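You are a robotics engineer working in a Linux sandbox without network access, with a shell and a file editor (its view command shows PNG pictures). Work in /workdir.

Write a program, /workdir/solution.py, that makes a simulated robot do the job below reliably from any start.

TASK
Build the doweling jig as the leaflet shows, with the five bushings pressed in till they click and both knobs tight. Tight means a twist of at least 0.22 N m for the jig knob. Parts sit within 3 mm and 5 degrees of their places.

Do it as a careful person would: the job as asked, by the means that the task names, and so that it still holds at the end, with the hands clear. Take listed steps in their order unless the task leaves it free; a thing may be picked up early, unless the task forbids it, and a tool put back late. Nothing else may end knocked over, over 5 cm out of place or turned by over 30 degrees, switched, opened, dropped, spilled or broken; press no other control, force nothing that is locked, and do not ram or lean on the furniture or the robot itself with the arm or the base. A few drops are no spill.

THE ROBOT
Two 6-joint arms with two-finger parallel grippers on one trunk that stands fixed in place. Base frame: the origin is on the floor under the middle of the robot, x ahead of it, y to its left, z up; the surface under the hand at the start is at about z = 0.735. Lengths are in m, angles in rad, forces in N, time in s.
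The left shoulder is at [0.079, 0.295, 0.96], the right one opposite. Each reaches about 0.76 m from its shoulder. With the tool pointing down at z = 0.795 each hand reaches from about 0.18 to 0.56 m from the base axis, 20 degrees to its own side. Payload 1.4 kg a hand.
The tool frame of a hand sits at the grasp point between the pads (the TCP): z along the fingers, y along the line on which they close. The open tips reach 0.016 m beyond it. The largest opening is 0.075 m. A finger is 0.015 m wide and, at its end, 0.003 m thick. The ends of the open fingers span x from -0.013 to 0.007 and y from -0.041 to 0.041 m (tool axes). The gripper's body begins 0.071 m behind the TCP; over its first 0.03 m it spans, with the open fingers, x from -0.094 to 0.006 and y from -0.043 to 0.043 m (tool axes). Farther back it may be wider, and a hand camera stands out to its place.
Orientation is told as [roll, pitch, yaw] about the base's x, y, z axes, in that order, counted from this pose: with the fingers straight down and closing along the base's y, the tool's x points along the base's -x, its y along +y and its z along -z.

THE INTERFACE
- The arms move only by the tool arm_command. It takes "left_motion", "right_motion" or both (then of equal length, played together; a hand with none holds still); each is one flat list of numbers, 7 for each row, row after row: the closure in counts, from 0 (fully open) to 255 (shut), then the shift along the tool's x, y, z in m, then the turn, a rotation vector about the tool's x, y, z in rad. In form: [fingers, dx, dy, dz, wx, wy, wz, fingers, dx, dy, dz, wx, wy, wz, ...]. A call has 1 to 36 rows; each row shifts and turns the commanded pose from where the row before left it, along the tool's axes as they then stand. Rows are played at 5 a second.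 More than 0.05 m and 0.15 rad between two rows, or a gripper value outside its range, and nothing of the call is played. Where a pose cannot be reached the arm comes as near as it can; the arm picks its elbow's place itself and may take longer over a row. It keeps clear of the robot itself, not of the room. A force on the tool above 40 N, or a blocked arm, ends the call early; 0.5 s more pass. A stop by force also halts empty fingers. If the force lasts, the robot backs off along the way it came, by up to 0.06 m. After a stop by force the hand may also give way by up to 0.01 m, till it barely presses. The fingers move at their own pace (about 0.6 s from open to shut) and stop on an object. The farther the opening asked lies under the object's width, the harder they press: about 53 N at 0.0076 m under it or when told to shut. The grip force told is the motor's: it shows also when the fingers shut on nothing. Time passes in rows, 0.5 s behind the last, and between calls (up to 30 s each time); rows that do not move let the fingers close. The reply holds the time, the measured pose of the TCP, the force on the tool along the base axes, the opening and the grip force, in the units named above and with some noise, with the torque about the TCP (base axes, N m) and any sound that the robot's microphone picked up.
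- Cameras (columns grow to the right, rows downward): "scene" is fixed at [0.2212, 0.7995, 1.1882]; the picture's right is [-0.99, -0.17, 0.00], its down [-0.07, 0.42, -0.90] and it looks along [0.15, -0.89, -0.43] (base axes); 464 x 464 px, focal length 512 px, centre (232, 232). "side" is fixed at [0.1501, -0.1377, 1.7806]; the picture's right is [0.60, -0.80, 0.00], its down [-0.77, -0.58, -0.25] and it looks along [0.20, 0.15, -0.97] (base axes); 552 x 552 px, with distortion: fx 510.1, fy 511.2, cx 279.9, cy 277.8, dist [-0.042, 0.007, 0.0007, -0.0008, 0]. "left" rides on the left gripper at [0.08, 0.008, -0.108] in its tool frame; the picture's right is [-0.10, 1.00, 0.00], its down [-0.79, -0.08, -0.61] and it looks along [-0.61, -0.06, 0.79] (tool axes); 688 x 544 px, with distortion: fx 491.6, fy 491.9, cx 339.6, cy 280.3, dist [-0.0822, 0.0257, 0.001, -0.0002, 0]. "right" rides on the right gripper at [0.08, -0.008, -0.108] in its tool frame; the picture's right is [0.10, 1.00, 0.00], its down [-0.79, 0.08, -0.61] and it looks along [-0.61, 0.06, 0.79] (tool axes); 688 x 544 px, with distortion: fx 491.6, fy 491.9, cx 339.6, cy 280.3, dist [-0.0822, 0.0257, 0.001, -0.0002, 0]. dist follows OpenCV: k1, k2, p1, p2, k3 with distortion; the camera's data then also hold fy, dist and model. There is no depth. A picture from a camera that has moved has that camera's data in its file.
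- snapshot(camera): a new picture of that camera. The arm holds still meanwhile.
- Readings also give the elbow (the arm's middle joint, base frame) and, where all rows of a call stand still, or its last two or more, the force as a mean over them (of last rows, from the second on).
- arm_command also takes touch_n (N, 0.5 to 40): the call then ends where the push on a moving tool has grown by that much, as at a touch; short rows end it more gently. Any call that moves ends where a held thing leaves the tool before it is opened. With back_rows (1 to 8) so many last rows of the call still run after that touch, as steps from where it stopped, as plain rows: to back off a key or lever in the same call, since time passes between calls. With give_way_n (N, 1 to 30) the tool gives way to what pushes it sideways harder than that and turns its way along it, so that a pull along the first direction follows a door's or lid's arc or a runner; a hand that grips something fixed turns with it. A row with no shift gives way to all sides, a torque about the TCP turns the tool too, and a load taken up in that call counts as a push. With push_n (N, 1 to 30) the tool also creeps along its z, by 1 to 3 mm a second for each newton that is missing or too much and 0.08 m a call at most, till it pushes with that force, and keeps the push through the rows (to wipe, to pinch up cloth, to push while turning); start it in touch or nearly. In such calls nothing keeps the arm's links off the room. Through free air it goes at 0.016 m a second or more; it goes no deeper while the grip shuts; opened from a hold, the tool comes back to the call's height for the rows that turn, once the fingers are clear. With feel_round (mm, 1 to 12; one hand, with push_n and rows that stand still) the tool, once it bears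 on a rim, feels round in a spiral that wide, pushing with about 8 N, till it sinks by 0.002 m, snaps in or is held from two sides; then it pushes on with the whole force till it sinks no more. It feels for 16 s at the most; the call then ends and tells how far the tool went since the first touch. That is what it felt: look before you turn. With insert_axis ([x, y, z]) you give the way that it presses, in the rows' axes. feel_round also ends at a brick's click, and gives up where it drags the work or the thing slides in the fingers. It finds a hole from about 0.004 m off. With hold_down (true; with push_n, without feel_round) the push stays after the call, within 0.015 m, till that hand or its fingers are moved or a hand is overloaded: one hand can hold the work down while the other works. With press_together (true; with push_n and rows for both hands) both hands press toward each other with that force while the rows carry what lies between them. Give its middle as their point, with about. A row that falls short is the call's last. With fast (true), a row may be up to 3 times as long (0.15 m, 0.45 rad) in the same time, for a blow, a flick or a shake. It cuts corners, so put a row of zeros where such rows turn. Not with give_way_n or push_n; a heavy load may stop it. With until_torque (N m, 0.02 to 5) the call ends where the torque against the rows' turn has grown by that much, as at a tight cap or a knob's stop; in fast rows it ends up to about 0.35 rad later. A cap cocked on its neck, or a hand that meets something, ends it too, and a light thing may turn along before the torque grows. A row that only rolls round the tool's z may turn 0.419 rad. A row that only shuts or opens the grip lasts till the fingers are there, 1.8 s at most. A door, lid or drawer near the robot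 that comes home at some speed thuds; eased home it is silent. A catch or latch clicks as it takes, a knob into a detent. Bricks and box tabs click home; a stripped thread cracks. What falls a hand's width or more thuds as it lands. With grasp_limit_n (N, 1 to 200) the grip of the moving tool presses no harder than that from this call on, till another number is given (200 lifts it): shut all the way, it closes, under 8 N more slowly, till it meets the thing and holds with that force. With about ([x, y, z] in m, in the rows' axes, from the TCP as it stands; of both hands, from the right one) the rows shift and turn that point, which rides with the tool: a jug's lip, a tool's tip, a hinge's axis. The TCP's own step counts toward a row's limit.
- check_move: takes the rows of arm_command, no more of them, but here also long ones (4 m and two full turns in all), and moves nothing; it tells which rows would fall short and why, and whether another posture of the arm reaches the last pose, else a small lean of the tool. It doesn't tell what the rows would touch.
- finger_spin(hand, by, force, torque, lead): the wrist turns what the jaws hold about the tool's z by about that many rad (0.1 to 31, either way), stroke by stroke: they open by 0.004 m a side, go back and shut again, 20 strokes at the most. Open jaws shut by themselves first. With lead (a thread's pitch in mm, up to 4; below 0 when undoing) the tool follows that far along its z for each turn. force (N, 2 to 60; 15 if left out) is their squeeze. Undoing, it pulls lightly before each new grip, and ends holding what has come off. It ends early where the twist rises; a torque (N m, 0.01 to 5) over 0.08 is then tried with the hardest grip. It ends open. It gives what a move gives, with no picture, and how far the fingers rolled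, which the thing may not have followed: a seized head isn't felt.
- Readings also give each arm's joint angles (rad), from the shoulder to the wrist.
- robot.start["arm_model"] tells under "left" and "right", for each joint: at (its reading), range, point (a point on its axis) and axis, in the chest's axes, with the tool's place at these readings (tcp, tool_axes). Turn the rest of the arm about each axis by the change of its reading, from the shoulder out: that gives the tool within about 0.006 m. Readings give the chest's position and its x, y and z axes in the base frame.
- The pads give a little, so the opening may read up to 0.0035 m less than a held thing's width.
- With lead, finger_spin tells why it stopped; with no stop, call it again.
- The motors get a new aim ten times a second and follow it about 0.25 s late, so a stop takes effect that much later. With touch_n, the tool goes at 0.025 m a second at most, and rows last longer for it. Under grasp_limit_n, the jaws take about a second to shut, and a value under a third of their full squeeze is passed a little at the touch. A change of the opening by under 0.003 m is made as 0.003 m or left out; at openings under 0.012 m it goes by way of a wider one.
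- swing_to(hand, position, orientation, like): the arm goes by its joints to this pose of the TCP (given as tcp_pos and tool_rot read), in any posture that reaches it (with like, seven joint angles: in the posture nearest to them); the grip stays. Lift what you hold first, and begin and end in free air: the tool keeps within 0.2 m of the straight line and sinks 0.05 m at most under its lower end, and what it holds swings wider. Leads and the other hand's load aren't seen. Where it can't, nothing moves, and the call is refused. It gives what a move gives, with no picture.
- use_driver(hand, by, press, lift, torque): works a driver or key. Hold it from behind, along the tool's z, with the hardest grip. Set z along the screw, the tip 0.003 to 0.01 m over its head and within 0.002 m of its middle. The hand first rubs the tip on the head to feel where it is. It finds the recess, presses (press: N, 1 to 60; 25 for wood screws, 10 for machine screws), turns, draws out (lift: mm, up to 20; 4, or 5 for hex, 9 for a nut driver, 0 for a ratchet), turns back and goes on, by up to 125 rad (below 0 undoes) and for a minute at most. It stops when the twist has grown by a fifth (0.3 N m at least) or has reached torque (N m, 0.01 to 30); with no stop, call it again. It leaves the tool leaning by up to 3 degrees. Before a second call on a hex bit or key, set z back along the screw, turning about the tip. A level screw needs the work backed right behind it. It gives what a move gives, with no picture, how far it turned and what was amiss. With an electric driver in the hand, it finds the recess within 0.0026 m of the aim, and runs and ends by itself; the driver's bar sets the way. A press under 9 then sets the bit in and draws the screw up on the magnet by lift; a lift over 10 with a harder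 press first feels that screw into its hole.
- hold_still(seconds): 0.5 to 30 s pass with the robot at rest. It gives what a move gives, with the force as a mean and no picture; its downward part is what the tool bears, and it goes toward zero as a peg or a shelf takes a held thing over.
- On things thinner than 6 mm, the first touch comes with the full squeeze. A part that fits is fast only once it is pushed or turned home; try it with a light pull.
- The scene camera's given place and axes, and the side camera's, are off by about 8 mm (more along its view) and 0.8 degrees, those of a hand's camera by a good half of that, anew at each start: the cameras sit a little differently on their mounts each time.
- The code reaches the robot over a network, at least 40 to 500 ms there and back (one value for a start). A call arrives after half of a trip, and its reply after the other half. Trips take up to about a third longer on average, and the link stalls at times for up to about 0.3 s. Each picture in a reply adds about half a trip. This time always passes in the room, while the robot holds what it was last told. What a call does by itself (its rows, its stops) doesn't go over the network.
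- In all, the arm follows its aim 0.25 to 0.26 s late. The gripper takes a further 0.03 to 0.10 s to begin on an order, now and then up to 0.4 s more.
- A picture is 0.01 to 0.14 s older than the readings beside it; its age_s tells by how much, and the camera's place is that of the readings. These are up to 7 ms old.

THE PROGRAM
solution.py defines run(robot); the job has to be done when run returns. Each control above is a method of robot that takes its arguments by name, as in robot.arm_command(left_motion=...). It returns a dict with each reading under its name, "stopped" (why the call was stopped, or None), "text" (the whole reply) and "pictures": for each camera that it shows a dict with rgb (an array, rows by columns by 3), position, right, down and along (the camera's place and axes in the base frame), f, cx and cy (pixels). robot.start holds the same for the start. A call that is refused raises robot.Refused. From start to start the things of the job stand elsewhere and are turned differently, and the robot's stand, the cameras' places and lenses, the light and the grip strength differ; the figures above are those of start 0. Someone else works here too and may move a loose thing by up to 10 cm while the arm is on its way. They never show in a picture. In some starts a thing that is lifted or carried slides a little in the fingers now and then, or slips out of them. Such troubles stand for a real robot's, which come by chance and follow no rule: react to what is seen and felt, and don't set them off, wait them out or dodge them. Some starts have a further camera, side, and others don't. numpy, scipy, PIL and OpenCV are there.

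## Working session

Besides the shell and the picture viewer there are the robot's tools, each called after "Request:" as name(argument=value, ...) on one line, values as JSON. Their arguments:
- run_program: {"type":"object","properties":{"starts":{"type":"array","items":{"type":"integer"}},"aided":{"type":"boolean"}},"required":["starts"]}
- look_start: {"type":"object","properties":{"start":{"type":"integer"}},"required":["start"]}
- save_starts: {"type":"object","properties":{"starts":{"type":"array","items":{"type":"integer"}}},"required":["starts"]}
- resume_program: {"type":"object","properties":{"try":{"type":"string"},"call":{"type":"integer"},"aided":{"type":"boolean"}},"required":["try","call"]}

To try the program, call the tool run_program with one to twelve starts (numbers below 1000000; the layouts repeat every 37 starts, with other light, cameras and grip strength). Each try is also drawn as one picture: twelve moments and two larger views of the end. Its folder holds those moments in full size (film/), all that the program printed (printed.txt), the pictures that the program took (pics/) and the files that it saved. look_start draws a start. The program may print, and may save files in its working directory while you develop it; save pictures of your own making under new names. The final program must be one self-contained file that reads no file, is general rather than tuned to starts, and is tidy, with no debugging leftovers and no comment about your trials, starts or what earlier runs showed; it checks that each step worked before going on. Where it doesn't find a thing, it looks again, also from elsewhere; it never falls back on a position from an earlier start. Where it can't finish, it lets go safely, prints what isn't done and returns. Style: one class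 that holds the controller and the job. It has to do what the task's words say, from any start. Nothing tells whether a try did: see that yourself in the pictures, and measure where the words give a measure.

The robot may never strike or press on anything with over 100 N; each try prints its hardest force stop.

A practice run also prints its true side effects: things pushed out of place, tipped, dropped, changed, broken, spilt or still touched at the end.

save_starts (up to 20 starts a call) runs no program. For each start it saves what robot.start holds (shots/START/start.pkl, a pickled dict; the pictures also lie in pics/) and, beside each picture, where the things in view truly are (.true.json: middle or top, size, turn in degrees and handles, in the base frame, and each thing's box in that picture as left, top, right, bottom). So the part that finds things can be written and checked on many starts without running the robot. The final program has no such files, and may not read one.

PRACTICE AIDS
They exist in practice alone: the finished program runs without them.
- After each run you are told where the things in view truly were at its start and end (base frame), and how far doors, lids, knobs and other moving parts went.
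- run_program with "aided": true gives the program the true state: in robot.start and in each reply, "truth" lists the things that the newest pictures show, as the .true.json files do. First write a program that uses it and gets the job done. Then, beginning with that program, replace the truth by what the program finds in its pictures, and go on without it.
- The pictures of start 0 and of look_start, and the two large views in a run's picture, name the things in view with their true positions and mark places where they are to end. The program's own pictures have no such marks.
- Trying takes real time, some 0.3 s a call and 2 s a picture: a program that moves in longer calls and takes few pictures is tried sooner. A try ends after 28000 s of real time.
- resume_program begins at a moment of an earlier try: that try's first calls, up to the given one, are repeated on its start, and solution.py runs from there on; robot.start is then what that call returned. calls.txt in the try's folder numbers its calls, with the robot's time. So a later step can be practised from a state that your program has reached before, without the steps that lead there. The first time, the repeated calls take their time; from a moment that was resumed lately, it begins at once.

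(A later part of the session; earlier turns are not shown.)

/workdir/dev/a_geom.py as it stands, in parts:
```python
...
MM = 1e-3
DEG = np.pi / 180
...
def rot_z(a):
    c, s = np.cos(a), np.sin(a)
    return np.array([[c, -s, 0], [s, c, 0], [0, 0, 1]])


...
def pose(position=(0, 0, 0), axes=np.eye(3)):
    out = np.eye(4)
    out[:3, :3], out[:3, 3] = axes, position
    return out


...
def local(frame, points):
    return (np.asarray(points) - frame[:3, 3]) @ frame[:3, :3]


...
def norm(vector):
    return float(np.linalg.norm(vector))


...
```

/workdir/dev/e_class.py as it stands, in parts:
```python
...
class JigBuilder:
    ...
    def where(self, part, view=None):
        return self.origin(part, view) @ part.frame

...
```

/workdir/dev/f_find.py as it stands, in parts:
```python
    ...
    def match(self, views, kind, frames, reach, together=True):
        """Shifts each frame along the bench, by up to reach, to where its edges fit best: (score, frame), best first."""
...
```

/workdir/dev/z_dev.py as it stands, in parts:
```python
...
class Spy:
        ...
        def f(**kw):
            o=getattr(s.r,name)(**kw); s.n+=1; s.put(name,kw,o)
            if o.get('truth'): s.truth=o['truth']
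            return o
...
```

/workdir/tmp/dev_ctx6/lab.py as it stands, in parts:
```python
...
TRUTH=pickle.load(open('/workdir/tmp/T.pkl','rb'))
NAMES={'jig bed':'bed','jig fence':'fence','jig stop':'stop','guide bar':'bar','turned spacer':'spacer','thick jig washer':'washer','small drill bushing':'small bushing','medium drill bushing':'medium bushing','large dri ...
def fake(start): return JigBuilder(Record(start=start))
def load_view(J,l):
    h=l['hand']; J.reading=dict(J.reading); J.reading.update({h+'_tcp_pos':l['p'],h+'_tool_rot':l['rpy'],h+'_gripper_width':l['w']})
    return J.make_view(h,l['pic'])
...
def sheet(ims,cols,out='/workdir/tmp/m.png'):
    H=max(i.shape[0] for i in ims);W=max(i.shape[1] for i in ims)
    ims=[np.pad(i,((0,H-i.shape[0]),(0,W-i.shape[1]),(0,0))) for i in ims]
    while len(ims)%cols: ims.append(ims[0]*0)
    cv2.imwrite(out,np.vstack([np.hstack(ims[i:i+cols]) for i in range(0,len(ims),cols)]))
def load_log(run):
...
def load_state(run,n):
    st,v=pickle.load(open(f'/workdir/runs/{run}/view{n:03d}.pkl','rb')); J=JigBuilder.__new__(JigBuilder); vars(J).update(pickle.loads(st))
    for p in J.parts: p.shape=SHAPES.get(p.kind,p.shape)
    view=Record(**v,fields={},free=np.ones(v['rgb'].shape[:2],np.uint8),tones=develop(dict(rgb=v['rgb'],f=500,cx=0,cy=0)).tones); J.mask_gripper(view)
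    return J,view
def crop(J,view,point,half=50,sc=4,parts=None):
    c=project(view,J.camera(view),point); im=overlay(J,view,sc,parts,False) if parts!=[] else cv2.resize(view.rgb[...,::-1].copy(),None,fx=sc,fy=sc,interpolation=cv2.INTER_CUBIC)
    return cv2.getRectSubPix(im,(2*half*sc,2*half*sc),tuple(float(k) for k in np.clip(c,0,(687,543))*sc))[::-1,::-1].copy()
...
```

```bash
cd /workdir; for s in 5 14; do echo == $s; awk '/checkpoint medium/{f=1} f' runs/018_start$s/printed.txt | grep -v "sight spacer\|sightings\|look_at" | cut -c1-210 | head -75; done
```

```text
== 5
[389 570s] == checkpoint medium bushing
[389 570s] plan medium bushing left cost 1.0 stage False lean 39>40 roll 0 aslant 0 1s
[393 578s]   sight medium bushing 0.74 in tool [ 0.37 -0.04 -1.06] [ 0.49 -0.12  0.59]
[393 578s]   refind medium bushing 1.11 TRUE [0.441, 0.161, 0.744] y-18.0 t79
[403 589s]   picked medium bushing width 18.6/20 56.0
[406 596s]   sight medium bushing 0.65 in tool [-1.46 -0.74  3.76] [0.16 4.23 0.12]
[406 596s]   sight bed 0.87 in tool [-3.23 -2.82  0.18] [ 0.25 -0.18 -0.03]
[406 596s]   sight bar 0.87 in tool [0.17 0.92 0.13] [-0.33 -0.06  0.42]
[409 598s]   sight medium bushing 0.81 in tool [-2.7  -0.11  3.69] [0.03 0.69 0.02]
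[409 598s]   sight bed 0.89 in tool [ 0.67 -1.33  1.68] [ 0.2   0.06 -0.21]
[409 598s]   sight bar 0.91 in tool [-0.02  0.04  0.21] [-0.05 -0.04  0.05]
[422 612s]   feed 10 calls from [ 0.03 -0.23 17.04] [-0.17  0.22  0.01] to [-0.65  0.85  6.29] [-0.8, 1.4, -1.2] TRUE [0.477, -0.057, 0.84] y-155.0 t5
[425 614s]   sight medium bushing 0.69 in tool [ 1.92 -0.68  2.13] [ 0.11  0.12 -0.22]
[429 627s]   sight bed 0.78 in tool [ 0.31  2.11 -1.41] [-0.22  0.07 -0.45]
[429 627s]   sight bar 0.81 in tool [-0.83 -0.35  1.58] [ 0.17  0.07 -0.05]
[433 632s]   press 8 [-0.9, -0.9, 5.7] [-0.86 -0.49 -2.31] lean 0
[434 633s]   press 16 [0.3, -0.4, 13.4] [-1.44 -0.31 -4.28] lean 0
[435 634s]   press 22 [0.2, 0.1, 20.0] [-2.52  0.36 -5.96] lean 0
[436 636s]   ! arm_command None ['heard: snap']
[436 636s]   press 27 [0.7, 0.4, 23.0] [-3.89 -0.46 -9.59] lean 0
[437 637s] == checkpoint large bushing
[437 637s] plan large bushing right cost 0.2 stage False lean 20>20 roll 0 aslant 0 0s
[440 643s]   sight large bushing 0.86 in tool [ 0.44  0.08 -1.04] [-0.07  0.05  0.04]
[440 643s]   refind large bushing 1.13 TRUE [0.408, 0.114, 0.748] y-90.0 t0
[445 649s]   picked large bushing width 21.4/23 56.4
[448 655s]   sight large bushing 0.82 in tool [-0.16  0.18 -1.04] [-0.4  -0.03  0.15]
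[448 655s]   sight bed 0.87 in tool [-0.46  0.22  0.51] [0.18 0.1  0.12]
[448 655s]   sight bar 0.88 in tool [-0.48  0.01 -0.08] [-0.01  0.14 -0.04]
[452 658s]   sight large bushing 0.80 in tool [-0.24  0.03  0.3 ] [-0.11 -0.16  0.04]
[452 658s]   sight bed 0.89 in tool [ 0.43 -0.86 -0.16] [0.18 0.12 0.05]
[452 658s]   sight bar 0.88 in tool [-0.5  -0.28  1.15] [ 0.09 -0.07 -0.06]
[458 665s]   feed 5 calls from [-0.28  0.37 18.74] [0.03 0.01 0.  ] to [ 0.19 -0.06  4.45] [1.0, 0.4, 1.7] TRUE [0.473, -0.09, 0.829] y159.0 t1
[461 667s]   sight large bushing 0.86 in tool [ 0.09 -0.58  2.08] [ 0.1  -0.15 -0.02]
[464 670s]   sight bed 0.95 in tool [ 0.53 -0.36  0.06] [0.06 0.06 0.09]
[464 670s]   sight bar 0.85 in tool [-0.8  -0.43  0.01] [-0.09  0.11 -0.07]
[469 676s]   press 8 [0.5, -0.1, 7.0] [-0.77 -0.42 -2.33] lean 0
[470 677s]   press 16 [-0.5, 0.0, 13.5] [-1.83 -0.44 -4.35] lean 0
[471 678s]   press 22 [0.5, 1.2, 18.9] [-2.03 -0.85 -5.83] lean 0
[472 680s]   ! arm_command None ['heard: snap']
[472 680s]   press 27 [0.0, 0.1, 23.4] [-3.16 -2.52 -9.19] lean 0
[473 681s] == checkpoint medium bushing
[473 681s] plan medium bushing left cost 2.5 stage False lean 39>40 roll 0 aslant 0 0s
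[477 689s]   sight medium bushing 0.72 in tool [ 0.28 -0.24 -1.15] [ 2.19 -0.08  2.68]
[477 689s]   refind medium bushing 0.8 TRUE [0.686, 0.119, 0.744] y-5.0 t79
[487 700s]   picked medium bushing width 18.6/20 56.5
[490 708s]   sight medium bushing 0.80 in tool [-3.76 -0.49  5.19] [ 0.04 -2.53  0.03]
[490 708s]   sight bed 0.87 in tool [-2.15 -0.98  0.6 ] [-0.2  -0.14  0.03]
[490 708s]   sight bar 0.85 in tool [-0.26  0.31 -0.17] [ 0.06  0.2  -0.05]
[493 710s]   sight medium bushing 0.87 in tool [-0.19 -0.12  1.67] [0.19 4.87 0.17]
[493 710s]   sight bed 0.90 in tool [-0.49 -0.32 -0.01] [-0.07 -0.02 -0.08]
[493 710s]   sight bar 0.85 in tool [-0.1   0.16 -0.11] [ 0.05  0.08 -0.04]
[503 721s]   feed 6 calls from [-0.2   0.27 17.92] [ 0.09  0.07 -0.02] to [ 1.59 -1.51  6.27] [-0.3, 1.1, 2.0] TRUE [0.469, -0.125, 0.841] y-172.0 t1
[506 723s]   sight medium bushing 0.73 in tool [ 2.07 -3.1   0.72] [ 0.43  0.06 -0.12]
[510 733s]   sight bed 0.86 in tool [-0.85 -0.25  1.1 ] [ 0.24  0.01 -0.3 ]
[510 733s]   sight bar 0.89 in tool [-0.12 -0.14  0.07] [-0.    0.04 -0.04]
[516 741s]   press 8 [-1.5, -2.0, 5.6] [-1.1   0.09  1.3 ] lean 0
[517 742s]   press 16 [-0.4, -0.1, 14.5] [-0.4  -0.6  -0.58] lean 0
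[518 743s]   press 22 [0.7, 0.6, 19.5] [-0.33 -1.1  -2.01] lean 0
[519 744s]   press 27 [-1.7, -0.5, 23.9] [-0.92 -0.82 -3.19] lean 0
[520 745s]   press 31 [-1.7, 0.1, 27.1] [-2.31 -1.41 -5.55] lean 0
[521 746s]   ! arm_command stopped in row 3 (right hand): the force on the tool passed its limit at 42 N (the readings are from after the stop); the commanded pose is now the measured one ['stopped in row 3 (ri
[521 746s]   press 35 [3.4, 0.7, 5.9] [ -4.88  -8.18 -21.69] lean 0
[525 750s]   sight bed 0.93 in tool [-2.48 -1.21  0.16] [ 0.15 -0.14  0.19]
[525 750s]   sight bar 0.68 in tool [ 0.03  0.7  -0.17] [0.42 0.17 0.15]
[525 750s]   sight medium bushing 0.16 in tool [0. 0. 0.] [0. 0. 0.]
[528 753s]   sight bed 0.94 in tool [-2.12 -1.92 -0.44] [-0.02 -0.13  0.47]
[528 753s]   sight bar 0.80 in tool [0.45 0.54 0.18] [ 0.4  -0.09  0.22]
[528 753s]   sight medium bushing 0.32 in tool [0. 0. 0.] [0. 0. 0.]
Trying again: the medium bushing did not stay at its place.
[528 753s] MISHAP the medium bushing did not stay at its place
[578 845s] survey 91 s real; lacking ['medium bushing']
Trying again: no medium bushing was found.
[578 845s] MISHAP no medium bushing was found
[610 903s] survey 81 s real; lacking ['medium bushing']
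Trying again: no medium bushing was found.
== 14
[440 620s] == checkpoint medium bushing
[440 620s] plan medium bushing right cost 1.0 stage False lean 39>40 roll 0 aslant 0 1s
[443 627s]   sight medium bushing 0.75 in tool [ 0.16 -0.02 -0.45] [ 1.06 -0.03  1.3 ]
[443 627s]   refind medium bushing 0.81 TRUE [0.322, 0.199, 0.744] y60.0 t79
[453 638s]   picked medium bushing width 18.6/20 51.5
[456 645s]   sight medium bushing 0.68 in tool [-1.83 -0.15  2.28] [0.31 0.14 0.26]
[456 645s]   sight bed 0.90 in tool [-1.06  0.08 -0.19] [-0.07 -0.02  0.17]
[456 645s]   sight bar 0.72 in tool [-0.02 -0.59  0.28] [-0.34 -0.17 -0.24]
[458 646s]   sight medium bushing 0.84 in tool [-2.01  0.41  3.43] [0.61 2.83 0.35]
[458 646s]   sight bed 0.89 in tool [-0.73  0.43 -0.13] [0.07 0.07 0.07]
[458 646s]   sight bar 0.78 in tool [ 0.14 -0.29 -0.02] [-0.15 -0.15 -0.16]
[470 658s]   feed 8 calls from [ 0.03  0.56 18.49] [-0.08 -0.27  0.21] to [-0.8   1.07  7.47] [-1.4, -0.4, 1.9] TRUE [0.426, -0.109, 0.841] y-66.0 t3
[473 660s]   sight medium bushing 0.46 in tool [-0.69 -2.24  3.41] [0.42 0.05 0.03]
[477 664s]   sight bed 0.95 in tool [-1.36  1.91 -0.12] [-0.11 -0.21 -0.55]
[477 664s]   sight bar 0.94 in tool [2.75 0.81 0.69] [-0.22 -0.04 -0.01]
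[477 664s]   sight medium bushing 0.19 in tool [0. 0. 0.] [0. 0. 0.]
[480 667s]   sight bed 0.96 in tool [-1.24  2.04 -0.36] [-0.17 -0.19 -0.17]
[480 667s]   sight bar 0.91 in tool [ 0.64 -0.07  0.26] [-0.13 -0.   -0.07]
[480 667s]   sight medium bushing 0.31 in tool [0. 0. 0.] [0. 0. 0.]
Trying again: the medium bushing did not stay at its place.
[480 667s] MISHAP the medium bushing did not stay at its place
[500 700s] plan medium bushing left cost 1.7 stage False lean 49>30 roll 0 aslant 0 0s
[504 708s]   sight medium bushing 0.74 in tool [-2.71 -0.98  8.59] [-0.84  0.15 -0.98]
[504 708s]   refind medium bushing 0.75 TRUE [0.611, 0.075, 0.744] y-76.0 t79
[504 708s]   picked medium bushing width 41.9/20 0.0
Trying again: the medium bushing has turned.
[504 708s] MISHAP the medium bushing has turned
[506 710s] plan medium bushing left cost 1.7 stage False lean 35>45 roll 0 aslant 0 0s
[509 717s]   sight medium bushing 0.53 in tool [ 0.08  0.08 -0.12] [-0.38 -0.02  0.58]
[509 717s]   refind medium bushing 0.58 TRUE [0.611, 0.075, 0.744] y-76.0 t79
[509 717s]   picked medium bushing width 41.9/20 0.1
Trying again: the medium bushing has turned.
[509 717s] MISHAP the medium bushing has turned
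[511 720s] plan medium bushing left cost 2.5 stage False lean 35>45 roll 0 aslant 0 0s
[514 727s]   sight medium bushing 0.70 in tool [-0.03 -0.09  0.1 ] [ 0.76 -0.31  1.1 ]
[514 727s]   refind medium bushing 1.02 TRUE [0.611, 0.075, 0.744] y-76.0 t79
[522 736s]   picked medium bushing width 18.4/20 51.0
[525 741s]   sight medium bushing 0.83 in tool [-2.24 -0.36  1.67] [0.15 0.59 0.15]
[525 741s]   sight bed 0.92 in tool [0.97 0.38 2.11] [ 0.32 -0.35 -0.26]
[525 741s]   sight bar 0.74 in tool [-0.44 -0.9   0.59] [-0.23  0.14 -0.13]
[529 745s]   sight medium bushing 0.79 in tool [-0.28 -0.24  2.38] [-0.05  2.11  0.01]
[529 745s]   sight bed 0.86 in tool [-0.89  0.01  0.38] [ 0.16 -0.18 -0.01]
[529 745s]   sight bar 0.79 in tool [-0.11 -0.81  0.69] [-0.11 -0.03 -0.11]
[543 772s]   feed 14 calls from [ 3.19 -3.8  23.57] [-0.22 -3.36 -0.13] to [16.81  5.57 11.51] [-0.1, -1.1, 6.9] TRUE [0.443, -0.101, 0.841] y-157.0 t1
[547 775s]   sight medium bushing 0.90 in tool [-2.37 -0.27  3.12] [-0.02  0.77  0.02]
[547 775s]   sight bed 0.92 in tool [-0.55  2.67 -1.94] [ 0.04 -0.06  0.04]
[547 775s]   sight bar 0.78 in tool [-0.15 -0.67  0.22] [-0.25  0.08 -0.11]
[550 778s]   sight medium bushing 0.89 in tool [-0.66 -0.12  0.94] [ 0.01 -0.45  0.01]
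[550 778s]   sight bed 0.91 in tool [-0.09  0.24 -0.48] [ 0.09 -0.1   0.02]
[550 778s]   sight bar 0.83 in tool [ 0.02 -0.71  0.23] [-0.21 -0.01 -0.12]
[561 789s]   feed 6 calls from [-0.28  0.88 15.02] [ 0.23 -0.05 -0.13] to [ 0.26 -1.47  6.62] [1.3, -2.8, 0.4] TRUE [0.425, -0.109, 0.84] y-157.0 t2
[564 791s]   sight medium bushing 0.34 in tool [0. 0. 0.] [0. 0. 0.]
[569 804s]   sight bed 0.97 in tool [-0.  -1.6  0.1] [ 0.12  0.02 -0.53]
[569 804s]   sight bar 0.65 in tool [-0.29  0.12 -0.23] [ 0.1   0.25 -0.01]
[569 804s]   sight medium bushing 0.30 in tool [0. 0. 0.] [0. 0. 0.]
[572 807s]   sight bed 0.92 in tool [-0.45 -0.24  0.96] [ 0.12 -0.16 -0.14]
[572 807s]   sight bar 0.77 in tool [-0.19 -0.54 -0.07] [-0.19  0.07 -0.07]
[572 807s]   sight medium bushing 0.27 in tool [0. 0. 0.] [0. 0. 0.]
Trying again: the medium bushing did not stay at its place.
[572 807s] MISHAP the medium bushing did not stay at its place
[578 813s]   sight medium bushing 0.58 in tool [0.18 0.11 0.18] [-0.31 -0.03  1.41]
[578 813s]   found medium bushing 0.5 [ 347.82 -181.32  744.78]
[592 836s] plan medium bushing right cost 1.0 stage False lean 39>40 roll 0 aslant 0 1s
[595 844s]   sight medium bushing 0.71 in tool [-0.13  0.22 -0.04] [-1.61 -0.07 -1.99]
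[595 844s]   refind medium bushing 0.85 TRUE [0.349, -0.183, 0.744] y-159.0 t79
[605 854s]   picked medium bushing width 18.4/20 50.8
[608 861s]   sight medium bushing 0.69 in tool [-0.48  0.57  1.99] [-0.01  2.63 -0.01]
[608 861s]   sight bed 0.92 in tool [-2.39 -0.54 -1.08] [0.04 0.06 0.24]
[608 861s]   sight bar 0.72 in tool [0.38 0.03 0.15] [-0.03 -0.23 -0.07]
[612 864s]   sight medium bushing 0.77 in tool [-3.2   0.04  4.28] [-0.18  1.   -0.12]
[612 864s]   sight bed 0.92 in tool [-2.5   0.86  0.12] [ 0.08 -0.22 -0.14]
[612 864s]   sight bar 0.75 in tool [ 0.14  0.22 -0.21] [ 0.16 -0.03  0.04]
[627 892s]   feed 12 calls from [-1.24  0.42 19.33] [-0.26  0.46  0.03] to [-6.41 -1.92 14.67] [-4.8, -3.8, 9.8] TRUE [0.421, -0.112, 0.849] y107.0 t4
[632 896s]   sight medium bushing 0.75 in tool [-0.37  0.09  0.69] [0.05 0.22 0.03]
[632 896s]   sight bed 0.92 in tool [ 2.41 -1.14  0.9 ] [-0.09  0.29  0.1 ]
```

```bash
cd /workdir; cat > tmp/held.py <<'E'
# held.py run:n ... crops of the held part before sighting, raw and with the believed outline
exec(open('/workdir/dev/lab.py').read())
ims=[]
for a in sys.argv[1:]:
    run,n=a.split(':'); J,v=load_state(run,int(n)); p=[p for p in J.parts if p.parent==v.hand][0]
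    c=J.where(p,v)[:3,3]; ims.append((crop(J,v,c,70,2,[]),crop(J,v,c,70,2,[p])))
sheet([i[0] for i in ims]+[i[1] for i in ims],len(ims))
E
python3 tmp/held.py 018_start5:406 018_start5:490 018_start14:456 018_start14:608 018_start5:448; grep -h -A6 "picked.*bushing" runs/018_start[29]/printed.txt | grep "picked\|sight [sml].*bushing" | cut -c1-110
```

```text
[302 444s]   picked small bushing width 15.4/17 53.4
[305 450s]   sight small bushing 0.80 in tool [ 1.07 -0.05 -1.16] [-0.09  5.14  0.23]
[309 455s]   sight small bushing 0.71 in tool [-0.45 -0.05  0.57] [-0.01 -0.59  0.02]
[346 506s]   picked medium bushing width 18.7/20 53.0
[349 513s]   sight medium bushing 0.90 in tool [-3.21 -0.63  4.16] [0.1  2.57 0.08]
[353 516s]   sight medium bushing 0.89 in tool [-0.4  -0.05  0.64] [0.05 0.29 0.04]
[385 557s]   picked large bushing width 21.6/23 53.1
[388 562s]   sight large bushing 0.67 in tool [-0.07 -0.03 -1.87] [-0.67  2.42  0.34]
[392 566s]   sight large bushing 0.61 in tool [ 1.7   0.06 -2.27] [-0.1   1.63  0.06]
[453 659s]   picked medium bushing width 18.5/20 53.2
[456 666s]   sight medium bushing 0.74 in tool [ 0.63 -0.04 -0.06] [-0.27  0.64 -0.31]
[460 670s]   sight medium bushing 0.81 in tool [-1.28 -0.14  1.59] [-0.06  0.09 -0.07]
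[502 736s]   picked small bushing width 15.4/17 53.3
[505 742s]   sight small bushing 0.76 in tool [ 3.58 -0.23 -0.7 ] [ 0.09  5.5  -0.22]
[210 312s]   picked small bushing width 15.7/17 54.0
[213 320s]   sight small bushing 0.75 in tool [ 0.6  -0.07 -0.85] [-0.23  2.31  0.21]
[242 369s]   picked medium bushing width 18.5/20 54.2
[244 373s]   sight medium bushing 0.77 in tool [ 0.78 -0.02 -1.22] [0.01 0.8  0.04]
[254 392s]   sight medium bushing 0.74 in tool [ 0.02 -0.25 -0.05] [0.29 0.01 0.36]
[262 402s]   picked medium bushing width 18.5/20 53.9
[265 410s]   sight medium bushing 0.78 in tool [-1.11  0.46  2.07] [-0.11  3.67 -0.08]
[268 413s]   sight medium bushing 0.86 in tool [-2.56  0.34  3.47] [0.26 1.53 0.13]
[301 460s]   picked large bushing width 21.6/23 54.0
[304 466s]   sight large bushing 0.81 in tool [ 0.52 -0.1  -0.18] [ 0.39  0.17 -0.  ]
[306 468s]   sight large bushing 0.82 in tool [-0.05  0.04  0.06] [0.01 0.02 0.  ]
[336 512s]   picked medium bushing width 18.5/20 54.5
[338 516s]   sight medium bushing 0.38 in tool [0. 0. 0.] [0. 0. 0.]
[338 516s]   sight medium bushing 0.58 in tool [-3.51 -0.2  12.1 ] [  0.38 -20.83  -1.19]
[350 540s]   sight medium bushing 0.76 in tool [ 0.25  0.02 -0.42] [ 1.   -0.01  1.26]
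[360 553s]   picked medium bushing width 18.5/20 54.3
[363 560s]   sight medium bushing 0.75 in tool [-0.73  0.3   1.92] [-0.18  4.11 -0.13]
[366 563s]   sight medium bushing 0.78 in tool [0.12 0.11 0.12] [-0.01  0.77 -0.02]
[399 622s]   picked small bushing width 15.4/17 53.8
[401 626s]   sight small bushing 0.84 in tool [0.56 0.02 0.25] [0.05 0.73 0.12]
[411 644s]   sight small bushing 0.76 in tool [-0.16 -0.17  0.88] [-0.14 -0.16  0.11]
[421 657s]   picked small bushing width 15.4/17 53.8
[424 665s]   sight small bushing 0.75 in tool [ 1.53  0.02 -1.19] [ 0.16 -1.32 -0.13]
[428 670s]   sight small bushing 0.72 in tool [-0.19  0.01  0.09] [ 0.04  0.4  -0.04]
```

View /workdir/tmp/m.png

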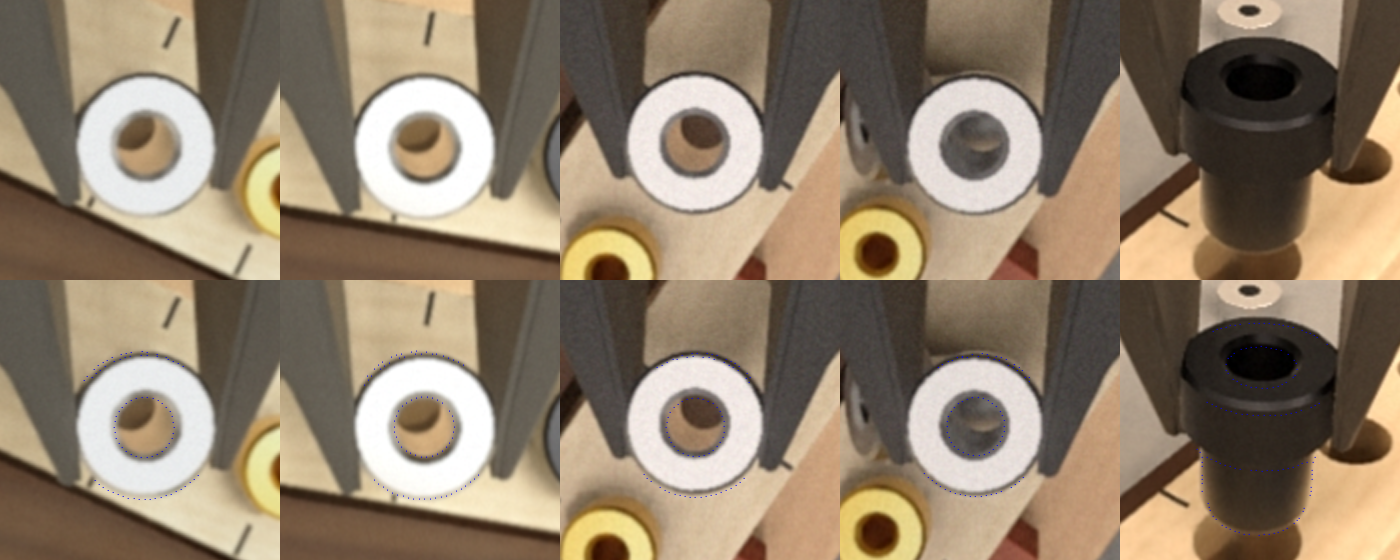

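```bash
cd /workdir; cat > tmp/hover.py <<'E'
# true place of each bushing/washer/knob against the bar at the start of each feed
exec(open('/workdir/dev/lab.py').read()); import re
for run in sys.argv[1:]:
    L={e[0]:e for e in load_log(run)}; kind=None; print('==',run)
    for l in open(f'runs/{run}/printed.txt'):
        m=re.match(r'\[(\d+) .*plan (.*?) (left|right) .*lean (\S+)',l)
        if m: kind,hand,lean=m.group(2,3,4)
        m=re.match(r'\[(\d+) .*feed (\d+) calls from (\[.*?\]) (\[.*?\]) to (\[.*?\])',l)
        if m and kind not in('stop','fence','bar','spacer'):
            out=[]
            for n in int(m[1])-int(m[2]),int(m[1]):
                o=L[n][3]; T=o['truth']; bar=[t for t in T if t['name']=='guide bar']; tcp=L[n][3].get(hand+'_tcp_pos') or L[n-1][3][hand+'_tcp_pos']
                c=[t for t in T if NAMES.get(t['name'])==kind]
                if not c or not bar: continue
                t=min(c,key=lambda t:norm(np.array(t['centre'])-tcp)); p=local(pose(bar[0]['centre'],rot_z(bar[0]['yaw']*DEG)),t['centre'])/MM
                p[0]-=min((0,33,-33,62,-62,110,-110),key=lambda x:abs(x-p[0])); p[2]-={'washer':14,'knob':31}.get(kind,7); out.append(f"{p.round(0)} t{t['tilt']}")
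            if out and abs(p[1])<30: print(m[1],kind[:6],hand[0],lean,m[2],'est',np.round(eval(re.sub(r'(\d\.?)\s+(?=[-\d])',r'\1,',m[3])),0),'true',out[0],'| est',np.round(eval(re.sub(r'(\d\.?)\s+(?=[-\d])',r'\1,',m[5])),0),'true',out[-1])
E
python3 tmp/hover.py 018_start2 018_start9 018_start5 018_start14
```

```text
== 018_start2
323 small  l 14>65 9 est [-0.  0. 17.] true [ 3. -0. 17.] t5 | est [-0.  1.  5.] true [0. 1. 5.] t5
359 medium l 39>40 4 est [ 0.  0. 17.] true [ 1. -1. 26.] t2 | est [0. 1. 4.] true [-0.  1. 14.] t2
409 large  l 25>25 12 est [ 1. -0. 19.] true [ 1.  4. 17.] t4 | est [ 8. -8. 18.] true [ 6. 10. 17.] t6
424 large  l 25>25 6 est [ 0. -0. 18.] true [-1.  1. 18.] t2 | est [ 0. -0.  6.] true [-1. -0.  6.] t2
471 medium l 29>50 7 est [-0. -0. 17.] true [ 1. -2. 19.] t0 | est [1. 1. 4.] true [0. 0. 6.] t1
521 small  l 24>65 9 est [-0.  0. 17.] true [ 1. -4. 17.] t0 | est [4. 1. 5.] true [ 1. -0.  4.] t2
566 washer r 30>30 8 est [-1.  0. 17.] true [ 1. -0. 17.] t1 | est [ 0. -0. -0.] true [1. 1. 0.] t1
602 washer l 40>40 12 est [-0.  1. 17.] true [-2. -4. 18.] t1 | est [ 2. -1.  3.] true [ 0. -2.  4.] t0
624 knob l 20>20 1 est [ 0.  0. 10.] true [ 0. -0. 11.] t1 | est [1. 0. 7.] true [0. 1. 7.] t0
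760 knob r 0>0 3 est [ 0. -0. 11.] true [ 2. -2. 11.] t1 | est [1. 1. 8.] true [ 1. -0.  8.] t0
== 018_start9
220 small  l 39>40 4 est [-0.  0. 18.] true [-0. -1. 18.] t2 | est [-0. -0.  4.] true [-0. -1.  4.] t2
277 medium r 39>40 8 est [ 0.  0. 18.] true [ 2.  0. 26.] t5 | est [1. 1. 7.] true [-0.  1. 16.] t5
310 large  l 0>0 4 est [ 0.  0. 18.] true [-1.  1. 19.] t0 | est [-0.  0.  3.] true [0. 0. 4.] t1
373 medium r 39>40 6 est [ 0. -0. 18.] true [ 1.  1. 23.] t5 | est [-1.  1.  3.] true [-1. -0.  8.] t4
434 small  l 39>40 5 est [-0. -1. 18.] true [ 2. -0. 16.] t1 | est [0. 0. 3.] true [0. 1. 2.] t1
473 washer r 10>10 7 est [ 0. -0. 18.] true [ 1.  1. 20.] t0 | est [-1.  1. -2.] true [0. 1. 0.] t1
508 washer r 10>10 13 est [-0. -0. 18.] true [ 1.  1. 18.] t2 | est [ 4. 10. 16.] true [-11.   4.  16.] t8
521 washer r 10>10 5 est [-0. -0. 18.] true [ 1.  1. 19.] t2 | est [ 0.  0. -0.] true [1. 2. 1.] t1
548 knob r 20>20 2 est [ 1. -0. 11.] true [ 0.  1. 12.] t0 | est [0. 0. 7.] true [ 0. -0.  8.] t0
700 knob r 30>30 6 est [-1. -1. 12.] true [ 1.  1. 10.] t1 | est [1. 0. 9.] true [-0.  1.  8.] t1
711 knob r 30>30 4 est [-1.  0. 10.] true [1. 1. 9.] t1 | est [1. 0. 8.] true [-0.  1.  7.] t0
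== 018_start5
236 small  l 14>65 12 est [-0.  0. 17.] true [ 7. -2. 17.] t1 | est [ 4. -2. 17.] true [ 7.  3. 17.] t4
257 small  l 14>65 13 est [-0. -0. 18.] true [ 6.  0. 17.] t1 | est [ 2. -3. 17.] true [ 9.  2. 17.] t5
281 small  l 14>65 12 est [-0.  0. 17.] true [ 9. -1. 17.] t2 | est [11. -1. 17.] true [ 8. 12. 17.] t6
303 small  l 14>65 12 est [-0. -0. 18.] true [11. -0. 17.] t4 | est [12. -2. 18.] true [12. 11. 17.] t7
357 small  l 14>65 12 est [-0.  0. 17.] true [ 4.  6. 17.] t4 | est [11. -1. 17.] true [ 3. 18. 17.] t9
374 small  l 14>65 4 est [-0. -0. 20.] true [-1.  0. 19.] t3 | est [1. 0. 3.] true [0. 1. 3.] t3
422 medium l 39>40 10 est [ 0. -0. 17.] true [ 2. -1. 26.] t5 | est [-1.  1.  6.] true [-0. -0. 16.] t5
458 large  r 20>20 5 est [-0.  0. 19.] true [-2. -1. 19.] t1 | est [ 0. -0.  4.] true [0. 0. 5.] t1
503 medium l 39>40 6 est [-0.  0. 18.] true [ 0. -2. 27.] t2 | est [ 2. -2.  6.] true [ 2.  0. 17.] t1
== 018_start14
311 small  l 17>65 13 est [-1. -0. 19.] true [ 2. -2. 19.] t2 | est [ 1. -6. 16.] true [11. -0. 17.] t3
331 small  l 17>65 12 est [-0.  0. 17.] true [ 3. -1. 17.] t2 | est [ 0. -1. 16.] true [ 7. -2. 17.] t5
353 small  l 17>65 12 est [ 1. -1. 17.] true [ 5. -1. 17.] t2 | est [ 1. -1. 15.] true [ 8. -1. 17.] t2
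377 small  l 17>65 12 est [-0. -0. 17.] true [ 5. -1. 17.] t3 | est [ 2. -6. 16.] true [12.  1. 17.] t2
425 small  l 17>65 6 est [-0.  0. 18.] true [ 1.  1. 18.] t4 | est [-1.  0.  2.] true [-0.  0.  2.] t1
470 medium r 39>40 8 est [ 0.  1. 18.] true [ 4.  1. 27.] t4 | est [-1.  1.  7.] true [ 3. -0. 17.] t3
543 medium l 35>45 14 est [ 3. -4. 24.] true [ 5.  2. 28.] t3 | est [17.  6. 12.] true [-7. 15. 17.] t1
561 medium l 35>45 6 est [-0.  1. 15.] true [ 1. -3. 24.] t2 | est [ 0. -1.  7.] true [ 3. -2. 16.] t2
627 medium r 39>40 12 est [-1.  0. 19.] true [ 1. -2. 29.] t4 | est [-6. -2. 15.] true [ 7. -6. 25.] t4
649 medium r 39>40 9 est [-0. -1. 18.] true [ 3.  0. 29.] t4 | est [-1. -1.  6.] true [ 3.  0. 17.] t5
```

```bash
cd /workdir; awk '/checkpoint small/{f=1} /checkpoint medium/{f=0} f' runs/018_start5/printed.txt | grep -v "sight spacer 0.00" | cut -c1-150 | head -62; python3 - <<'E'
exec(open('/workdir/dev/lab.py').read())
ns=sorted(int(f[-7:-4]) for f in glob.glob('runs/018_start5/v???.jpg')); ns=[n for n in ns if 215<n<375]; print(ns)
sheet([cv2.imread(f'runs/018_start5/v{n}.jpg') for n in (ns[1],ns[7])],2)
E
```

```text
[193 268s] == checkpoint small bushing
[193 268s] plan small bushing left cost 1.0 stage False lean 39>40 roll 0 aslant 0 1s
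[197 275s]   sight small bushing 0.77 in tool [-0.44 -0.22  0.76] [-0.29 -0.19  0.39]
[197 275s]   refind small bushing 0.96 TRUE [0.41, 0.26, 0.743] y-116.0 t79
[201 280s]   picked small bushing width 25.1/17 0.0
Trying again: the hand did not get to the small bushing.
[201 280s] MISHAP the hand did not get to the small bushing
[203 282s] plan small bushing left cost 1.4 stage False lean 14>65 roll 0 aslant 0 1s
[206 286s]   sight small bushing 0.80 in tool [-0.6  -0.04  1.17] [-0.02 -0.11 -0.2 ]
[206 286s]   refind small bushing 0.77 TRUE [0.41, 0.26, 0.743] y-116.0 t79
[216 297s]   picked small bushing width 15.5/17 56.1
[219 304s]   sight small bushing 0.67 in tool [-0.01 -0.12 -1.62] [-0.07 -0.55  0.16]
[219 304s]   sight bed 0.58 in tool [0. 0. 0.] [0. 0. 0.]
[219 304s]   sight bed 0.67 in tool [-4.69 -0.96  8.  ] [ 0.16 -0.04  0.13]
[219 304s]   sight bar 0.56 in tool [0. 0. 0.] [0. 0. 0.]
[223 308s]   sight small bushing 0.75 in tool [-0.31 -0.    0.19] [ 0.17  0.38 -0.39]
[223 308s]   sight bed 0.64 in tool [0. 0. 0.] [0. 0. 0.]
[223 308s]   sight bed 0.69 in tool [-0.5  -2.26 -1.62] [1.26 0.01 0.58]
[223 308s]   sight bar 0.38 in tool [0. 0. 0.] [0. 0. 0.]
[236 335s]   feed 12 calls from [-0.28  0.24 16.96] [ 0.46 -0.23  0.32] to [ 3.9  -1.8  16.76] [2.7, -0.3, 1.5] TRUE [0.483, -0.036, 0.841] y84.0 t4
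[240 338s]   sight small bushing 0.67 in tool [ 0.3   0.03 -0.19] [-0.17 -0.47  0.33]
[240 338s]   sight bed 0.69 in tool [0. 0. 0.] [0. 0. 0.]
[240 338s]   sight bed 0.68 in tool [0.23 1.49 0.21] [-0.87  0.02 -0.39]
[240 338s]   sight bar 0.58 in tool [0. 0. 0.] [0. 0. 0.]
[243 341s]   sight small bushing 0.72 in tool [-0.4  -0.04  0.47] [ 0.15  0.2  -0.3 ]
[243 341s]   sight bed 0.72 in tool [-0.72  0.46 -0.44] [-0.04 -0.   -0.22]
[243 341s]   sight bar 0.42 in tool [0. 0. 0.] [0. 0. 0.]
[257 368s]   feed 13 calls from [-0.03 -0.26 17.87] [ 0.34 -0.01  0.2 ] to [ 1.89 -2.64 17.05] [1.7, 0.4, 1.3] TRUE [0.481, -0.038, 0.841] y85.0 t5
[261 371s]   sight small bushing 0.69 in tool [ 0.6   0.06 -0.75] [ 0.03  0.57 -0.06]
[261 371s]   sight bed 0.72 in tool [-0.19 -1.76  0.68] [ 0.69 -0.12  0.28]
[261 371s]   sight bar 0.48 in tool [0. 0. 0.] [0. 0. 0.]
[265 375s]   sight small bushing 0.78 in tool [ 1.87  0.1  -2.96] [-0.2  -1.55  0.28]
[265 375s]   sight bed 0.77 in tool [ 0.7   1.32 -2.09] [-0.64  0.07 -0.44]
[265 375s]   sight bar 0.49 in tool [0. 0. 0.] [0. 0. 0.]
[281 404s]   feed 12 calls from [-0.47  0.01 17.27] [ 0.3   0.08 -0.13] to [11.49 -1.36 16.85] [1.7, -0.7, 0.5] TRUE [0.491, -0.038, 0.841] y85.0 t6
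[285 408s]   sight small bushing 0.71 in tool [ 0.72  0.09 -1.05] [-0.13 -0.36  0.22]
[285 408s]   sight bed 0.75 in tool [-0.75 -0.23  1.43] [ 0.05 -0.07  0.04]
[285 408s]   sight bar 0.52 in tool [0. 0. 0.] [0. 0. 0.]
[288 410s]   sight small bushing 0.79 in tool [ 0.28 -0.09 -0.9 ] [ 0.32 -2.46 -0.29]
[288 410s]   sight bed 0.76 in tool [ 0.64  0.44 -0.68] [-0.1   0.05 -0.13]
[288 410s]   sight bar 0.48 in tool [0. 0. 0.] [0. 0. 0.]
[303 439s]   feed 12 calls from [-0.01 -0.42 17.78] [ 0.2  -0.12 -0.15] to [11.63 -1.83 17.7 ] [1.5, -0.8, 1.4] TRUE [0.49, -0.042, 0.841] y86.0 t7
Trying again: the small bushing would not go to its place.
[305 441s] MISHAP the small bushing would not go to its place
[309 450s]   sight small bushing 0.69 in tool [ 0.05  0.07 -0.16] [-0.14 -0.86  0.17]
[322 476s]   feed 12 calls from [-1.88  0.16  8.  ] [ 0.49 -0.06  0.08] to [ 1.3  -5.7   8.62] [-1.0, -1.4, 5.5] TRUE [0.412, 0.252, 0.747] y100.0 t92
[325 480s] plan small bushing left cost 1.4 stage False lean 14>65 roll 0 aslant 0 1s
[328 483s]   sight small bushing 0.80 in tool [-0.56 -0.05  1.47] [ 0.11 -0.06 -0.84]
[328 483s]   refind small bushing 1.0 TRUE [0.41, 0.248, 0.743] y-112.0 t79
[337 493s]   picked small bushing width 15.5/17 56.3
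[340 500s]   sight small bushing 0.71 in tool [-0.8  -0.14 -1.73] [-0.   -0.02  0.  ]
[340 500s]   sight bed 0.69 in tool [0. 0. 0.] [0. 0. 0.]
[340 500s]   sight bed 0.66 in tool [-3.13  6.25  3.59] [ 1.01 -0.14  0.53]
[340 500s]   sight spacer 0.32 in tool [0. 0. 0.] [0. 0. 0.]
[340 500s]   sight bar 0.53 in tool [0. 0. 0.] [0. 0. 0.]
[343 503s]   sight small bushing 0.74 in tool [ 1.38  0.11 -1.17] [-0.02  3.83  0.09]
[343 503s]   sight bed 0.67 in tool [0. 0. 0.] [0. 0. 0.]
[343 503s]   sight bed 0.71 in tool [ 0.68  1.82 -2.25] [ 0.06  0.04 -0.04]
[343 503s]   sight spacer 0.90 in tool [ 0.51 -0.16 -0.69] [-0.01  0.02 -0.02]
[343 503s]   sight bar 0.43 in tool [0. 0. 0.] [0. 0. 0.]
[357 531s]   feed 12 calls from [-0.01  0.36 17.3 ] [ 0.08 -0.2   0.1 ] to [11.04 -1.42 17.15] [1.6, -1.0, 1.0] TRUE [0.498, -0.034, 0.841] y128.0 t9
[361 534s]   sight small bushing 0.72 in tool [-0.    0.01  0.32] [-0.02  1.05  0.07]
[219, 223, 240, 243, 261, 265, 285, 288, 309, 328, 340, 343, 361, 365]
```

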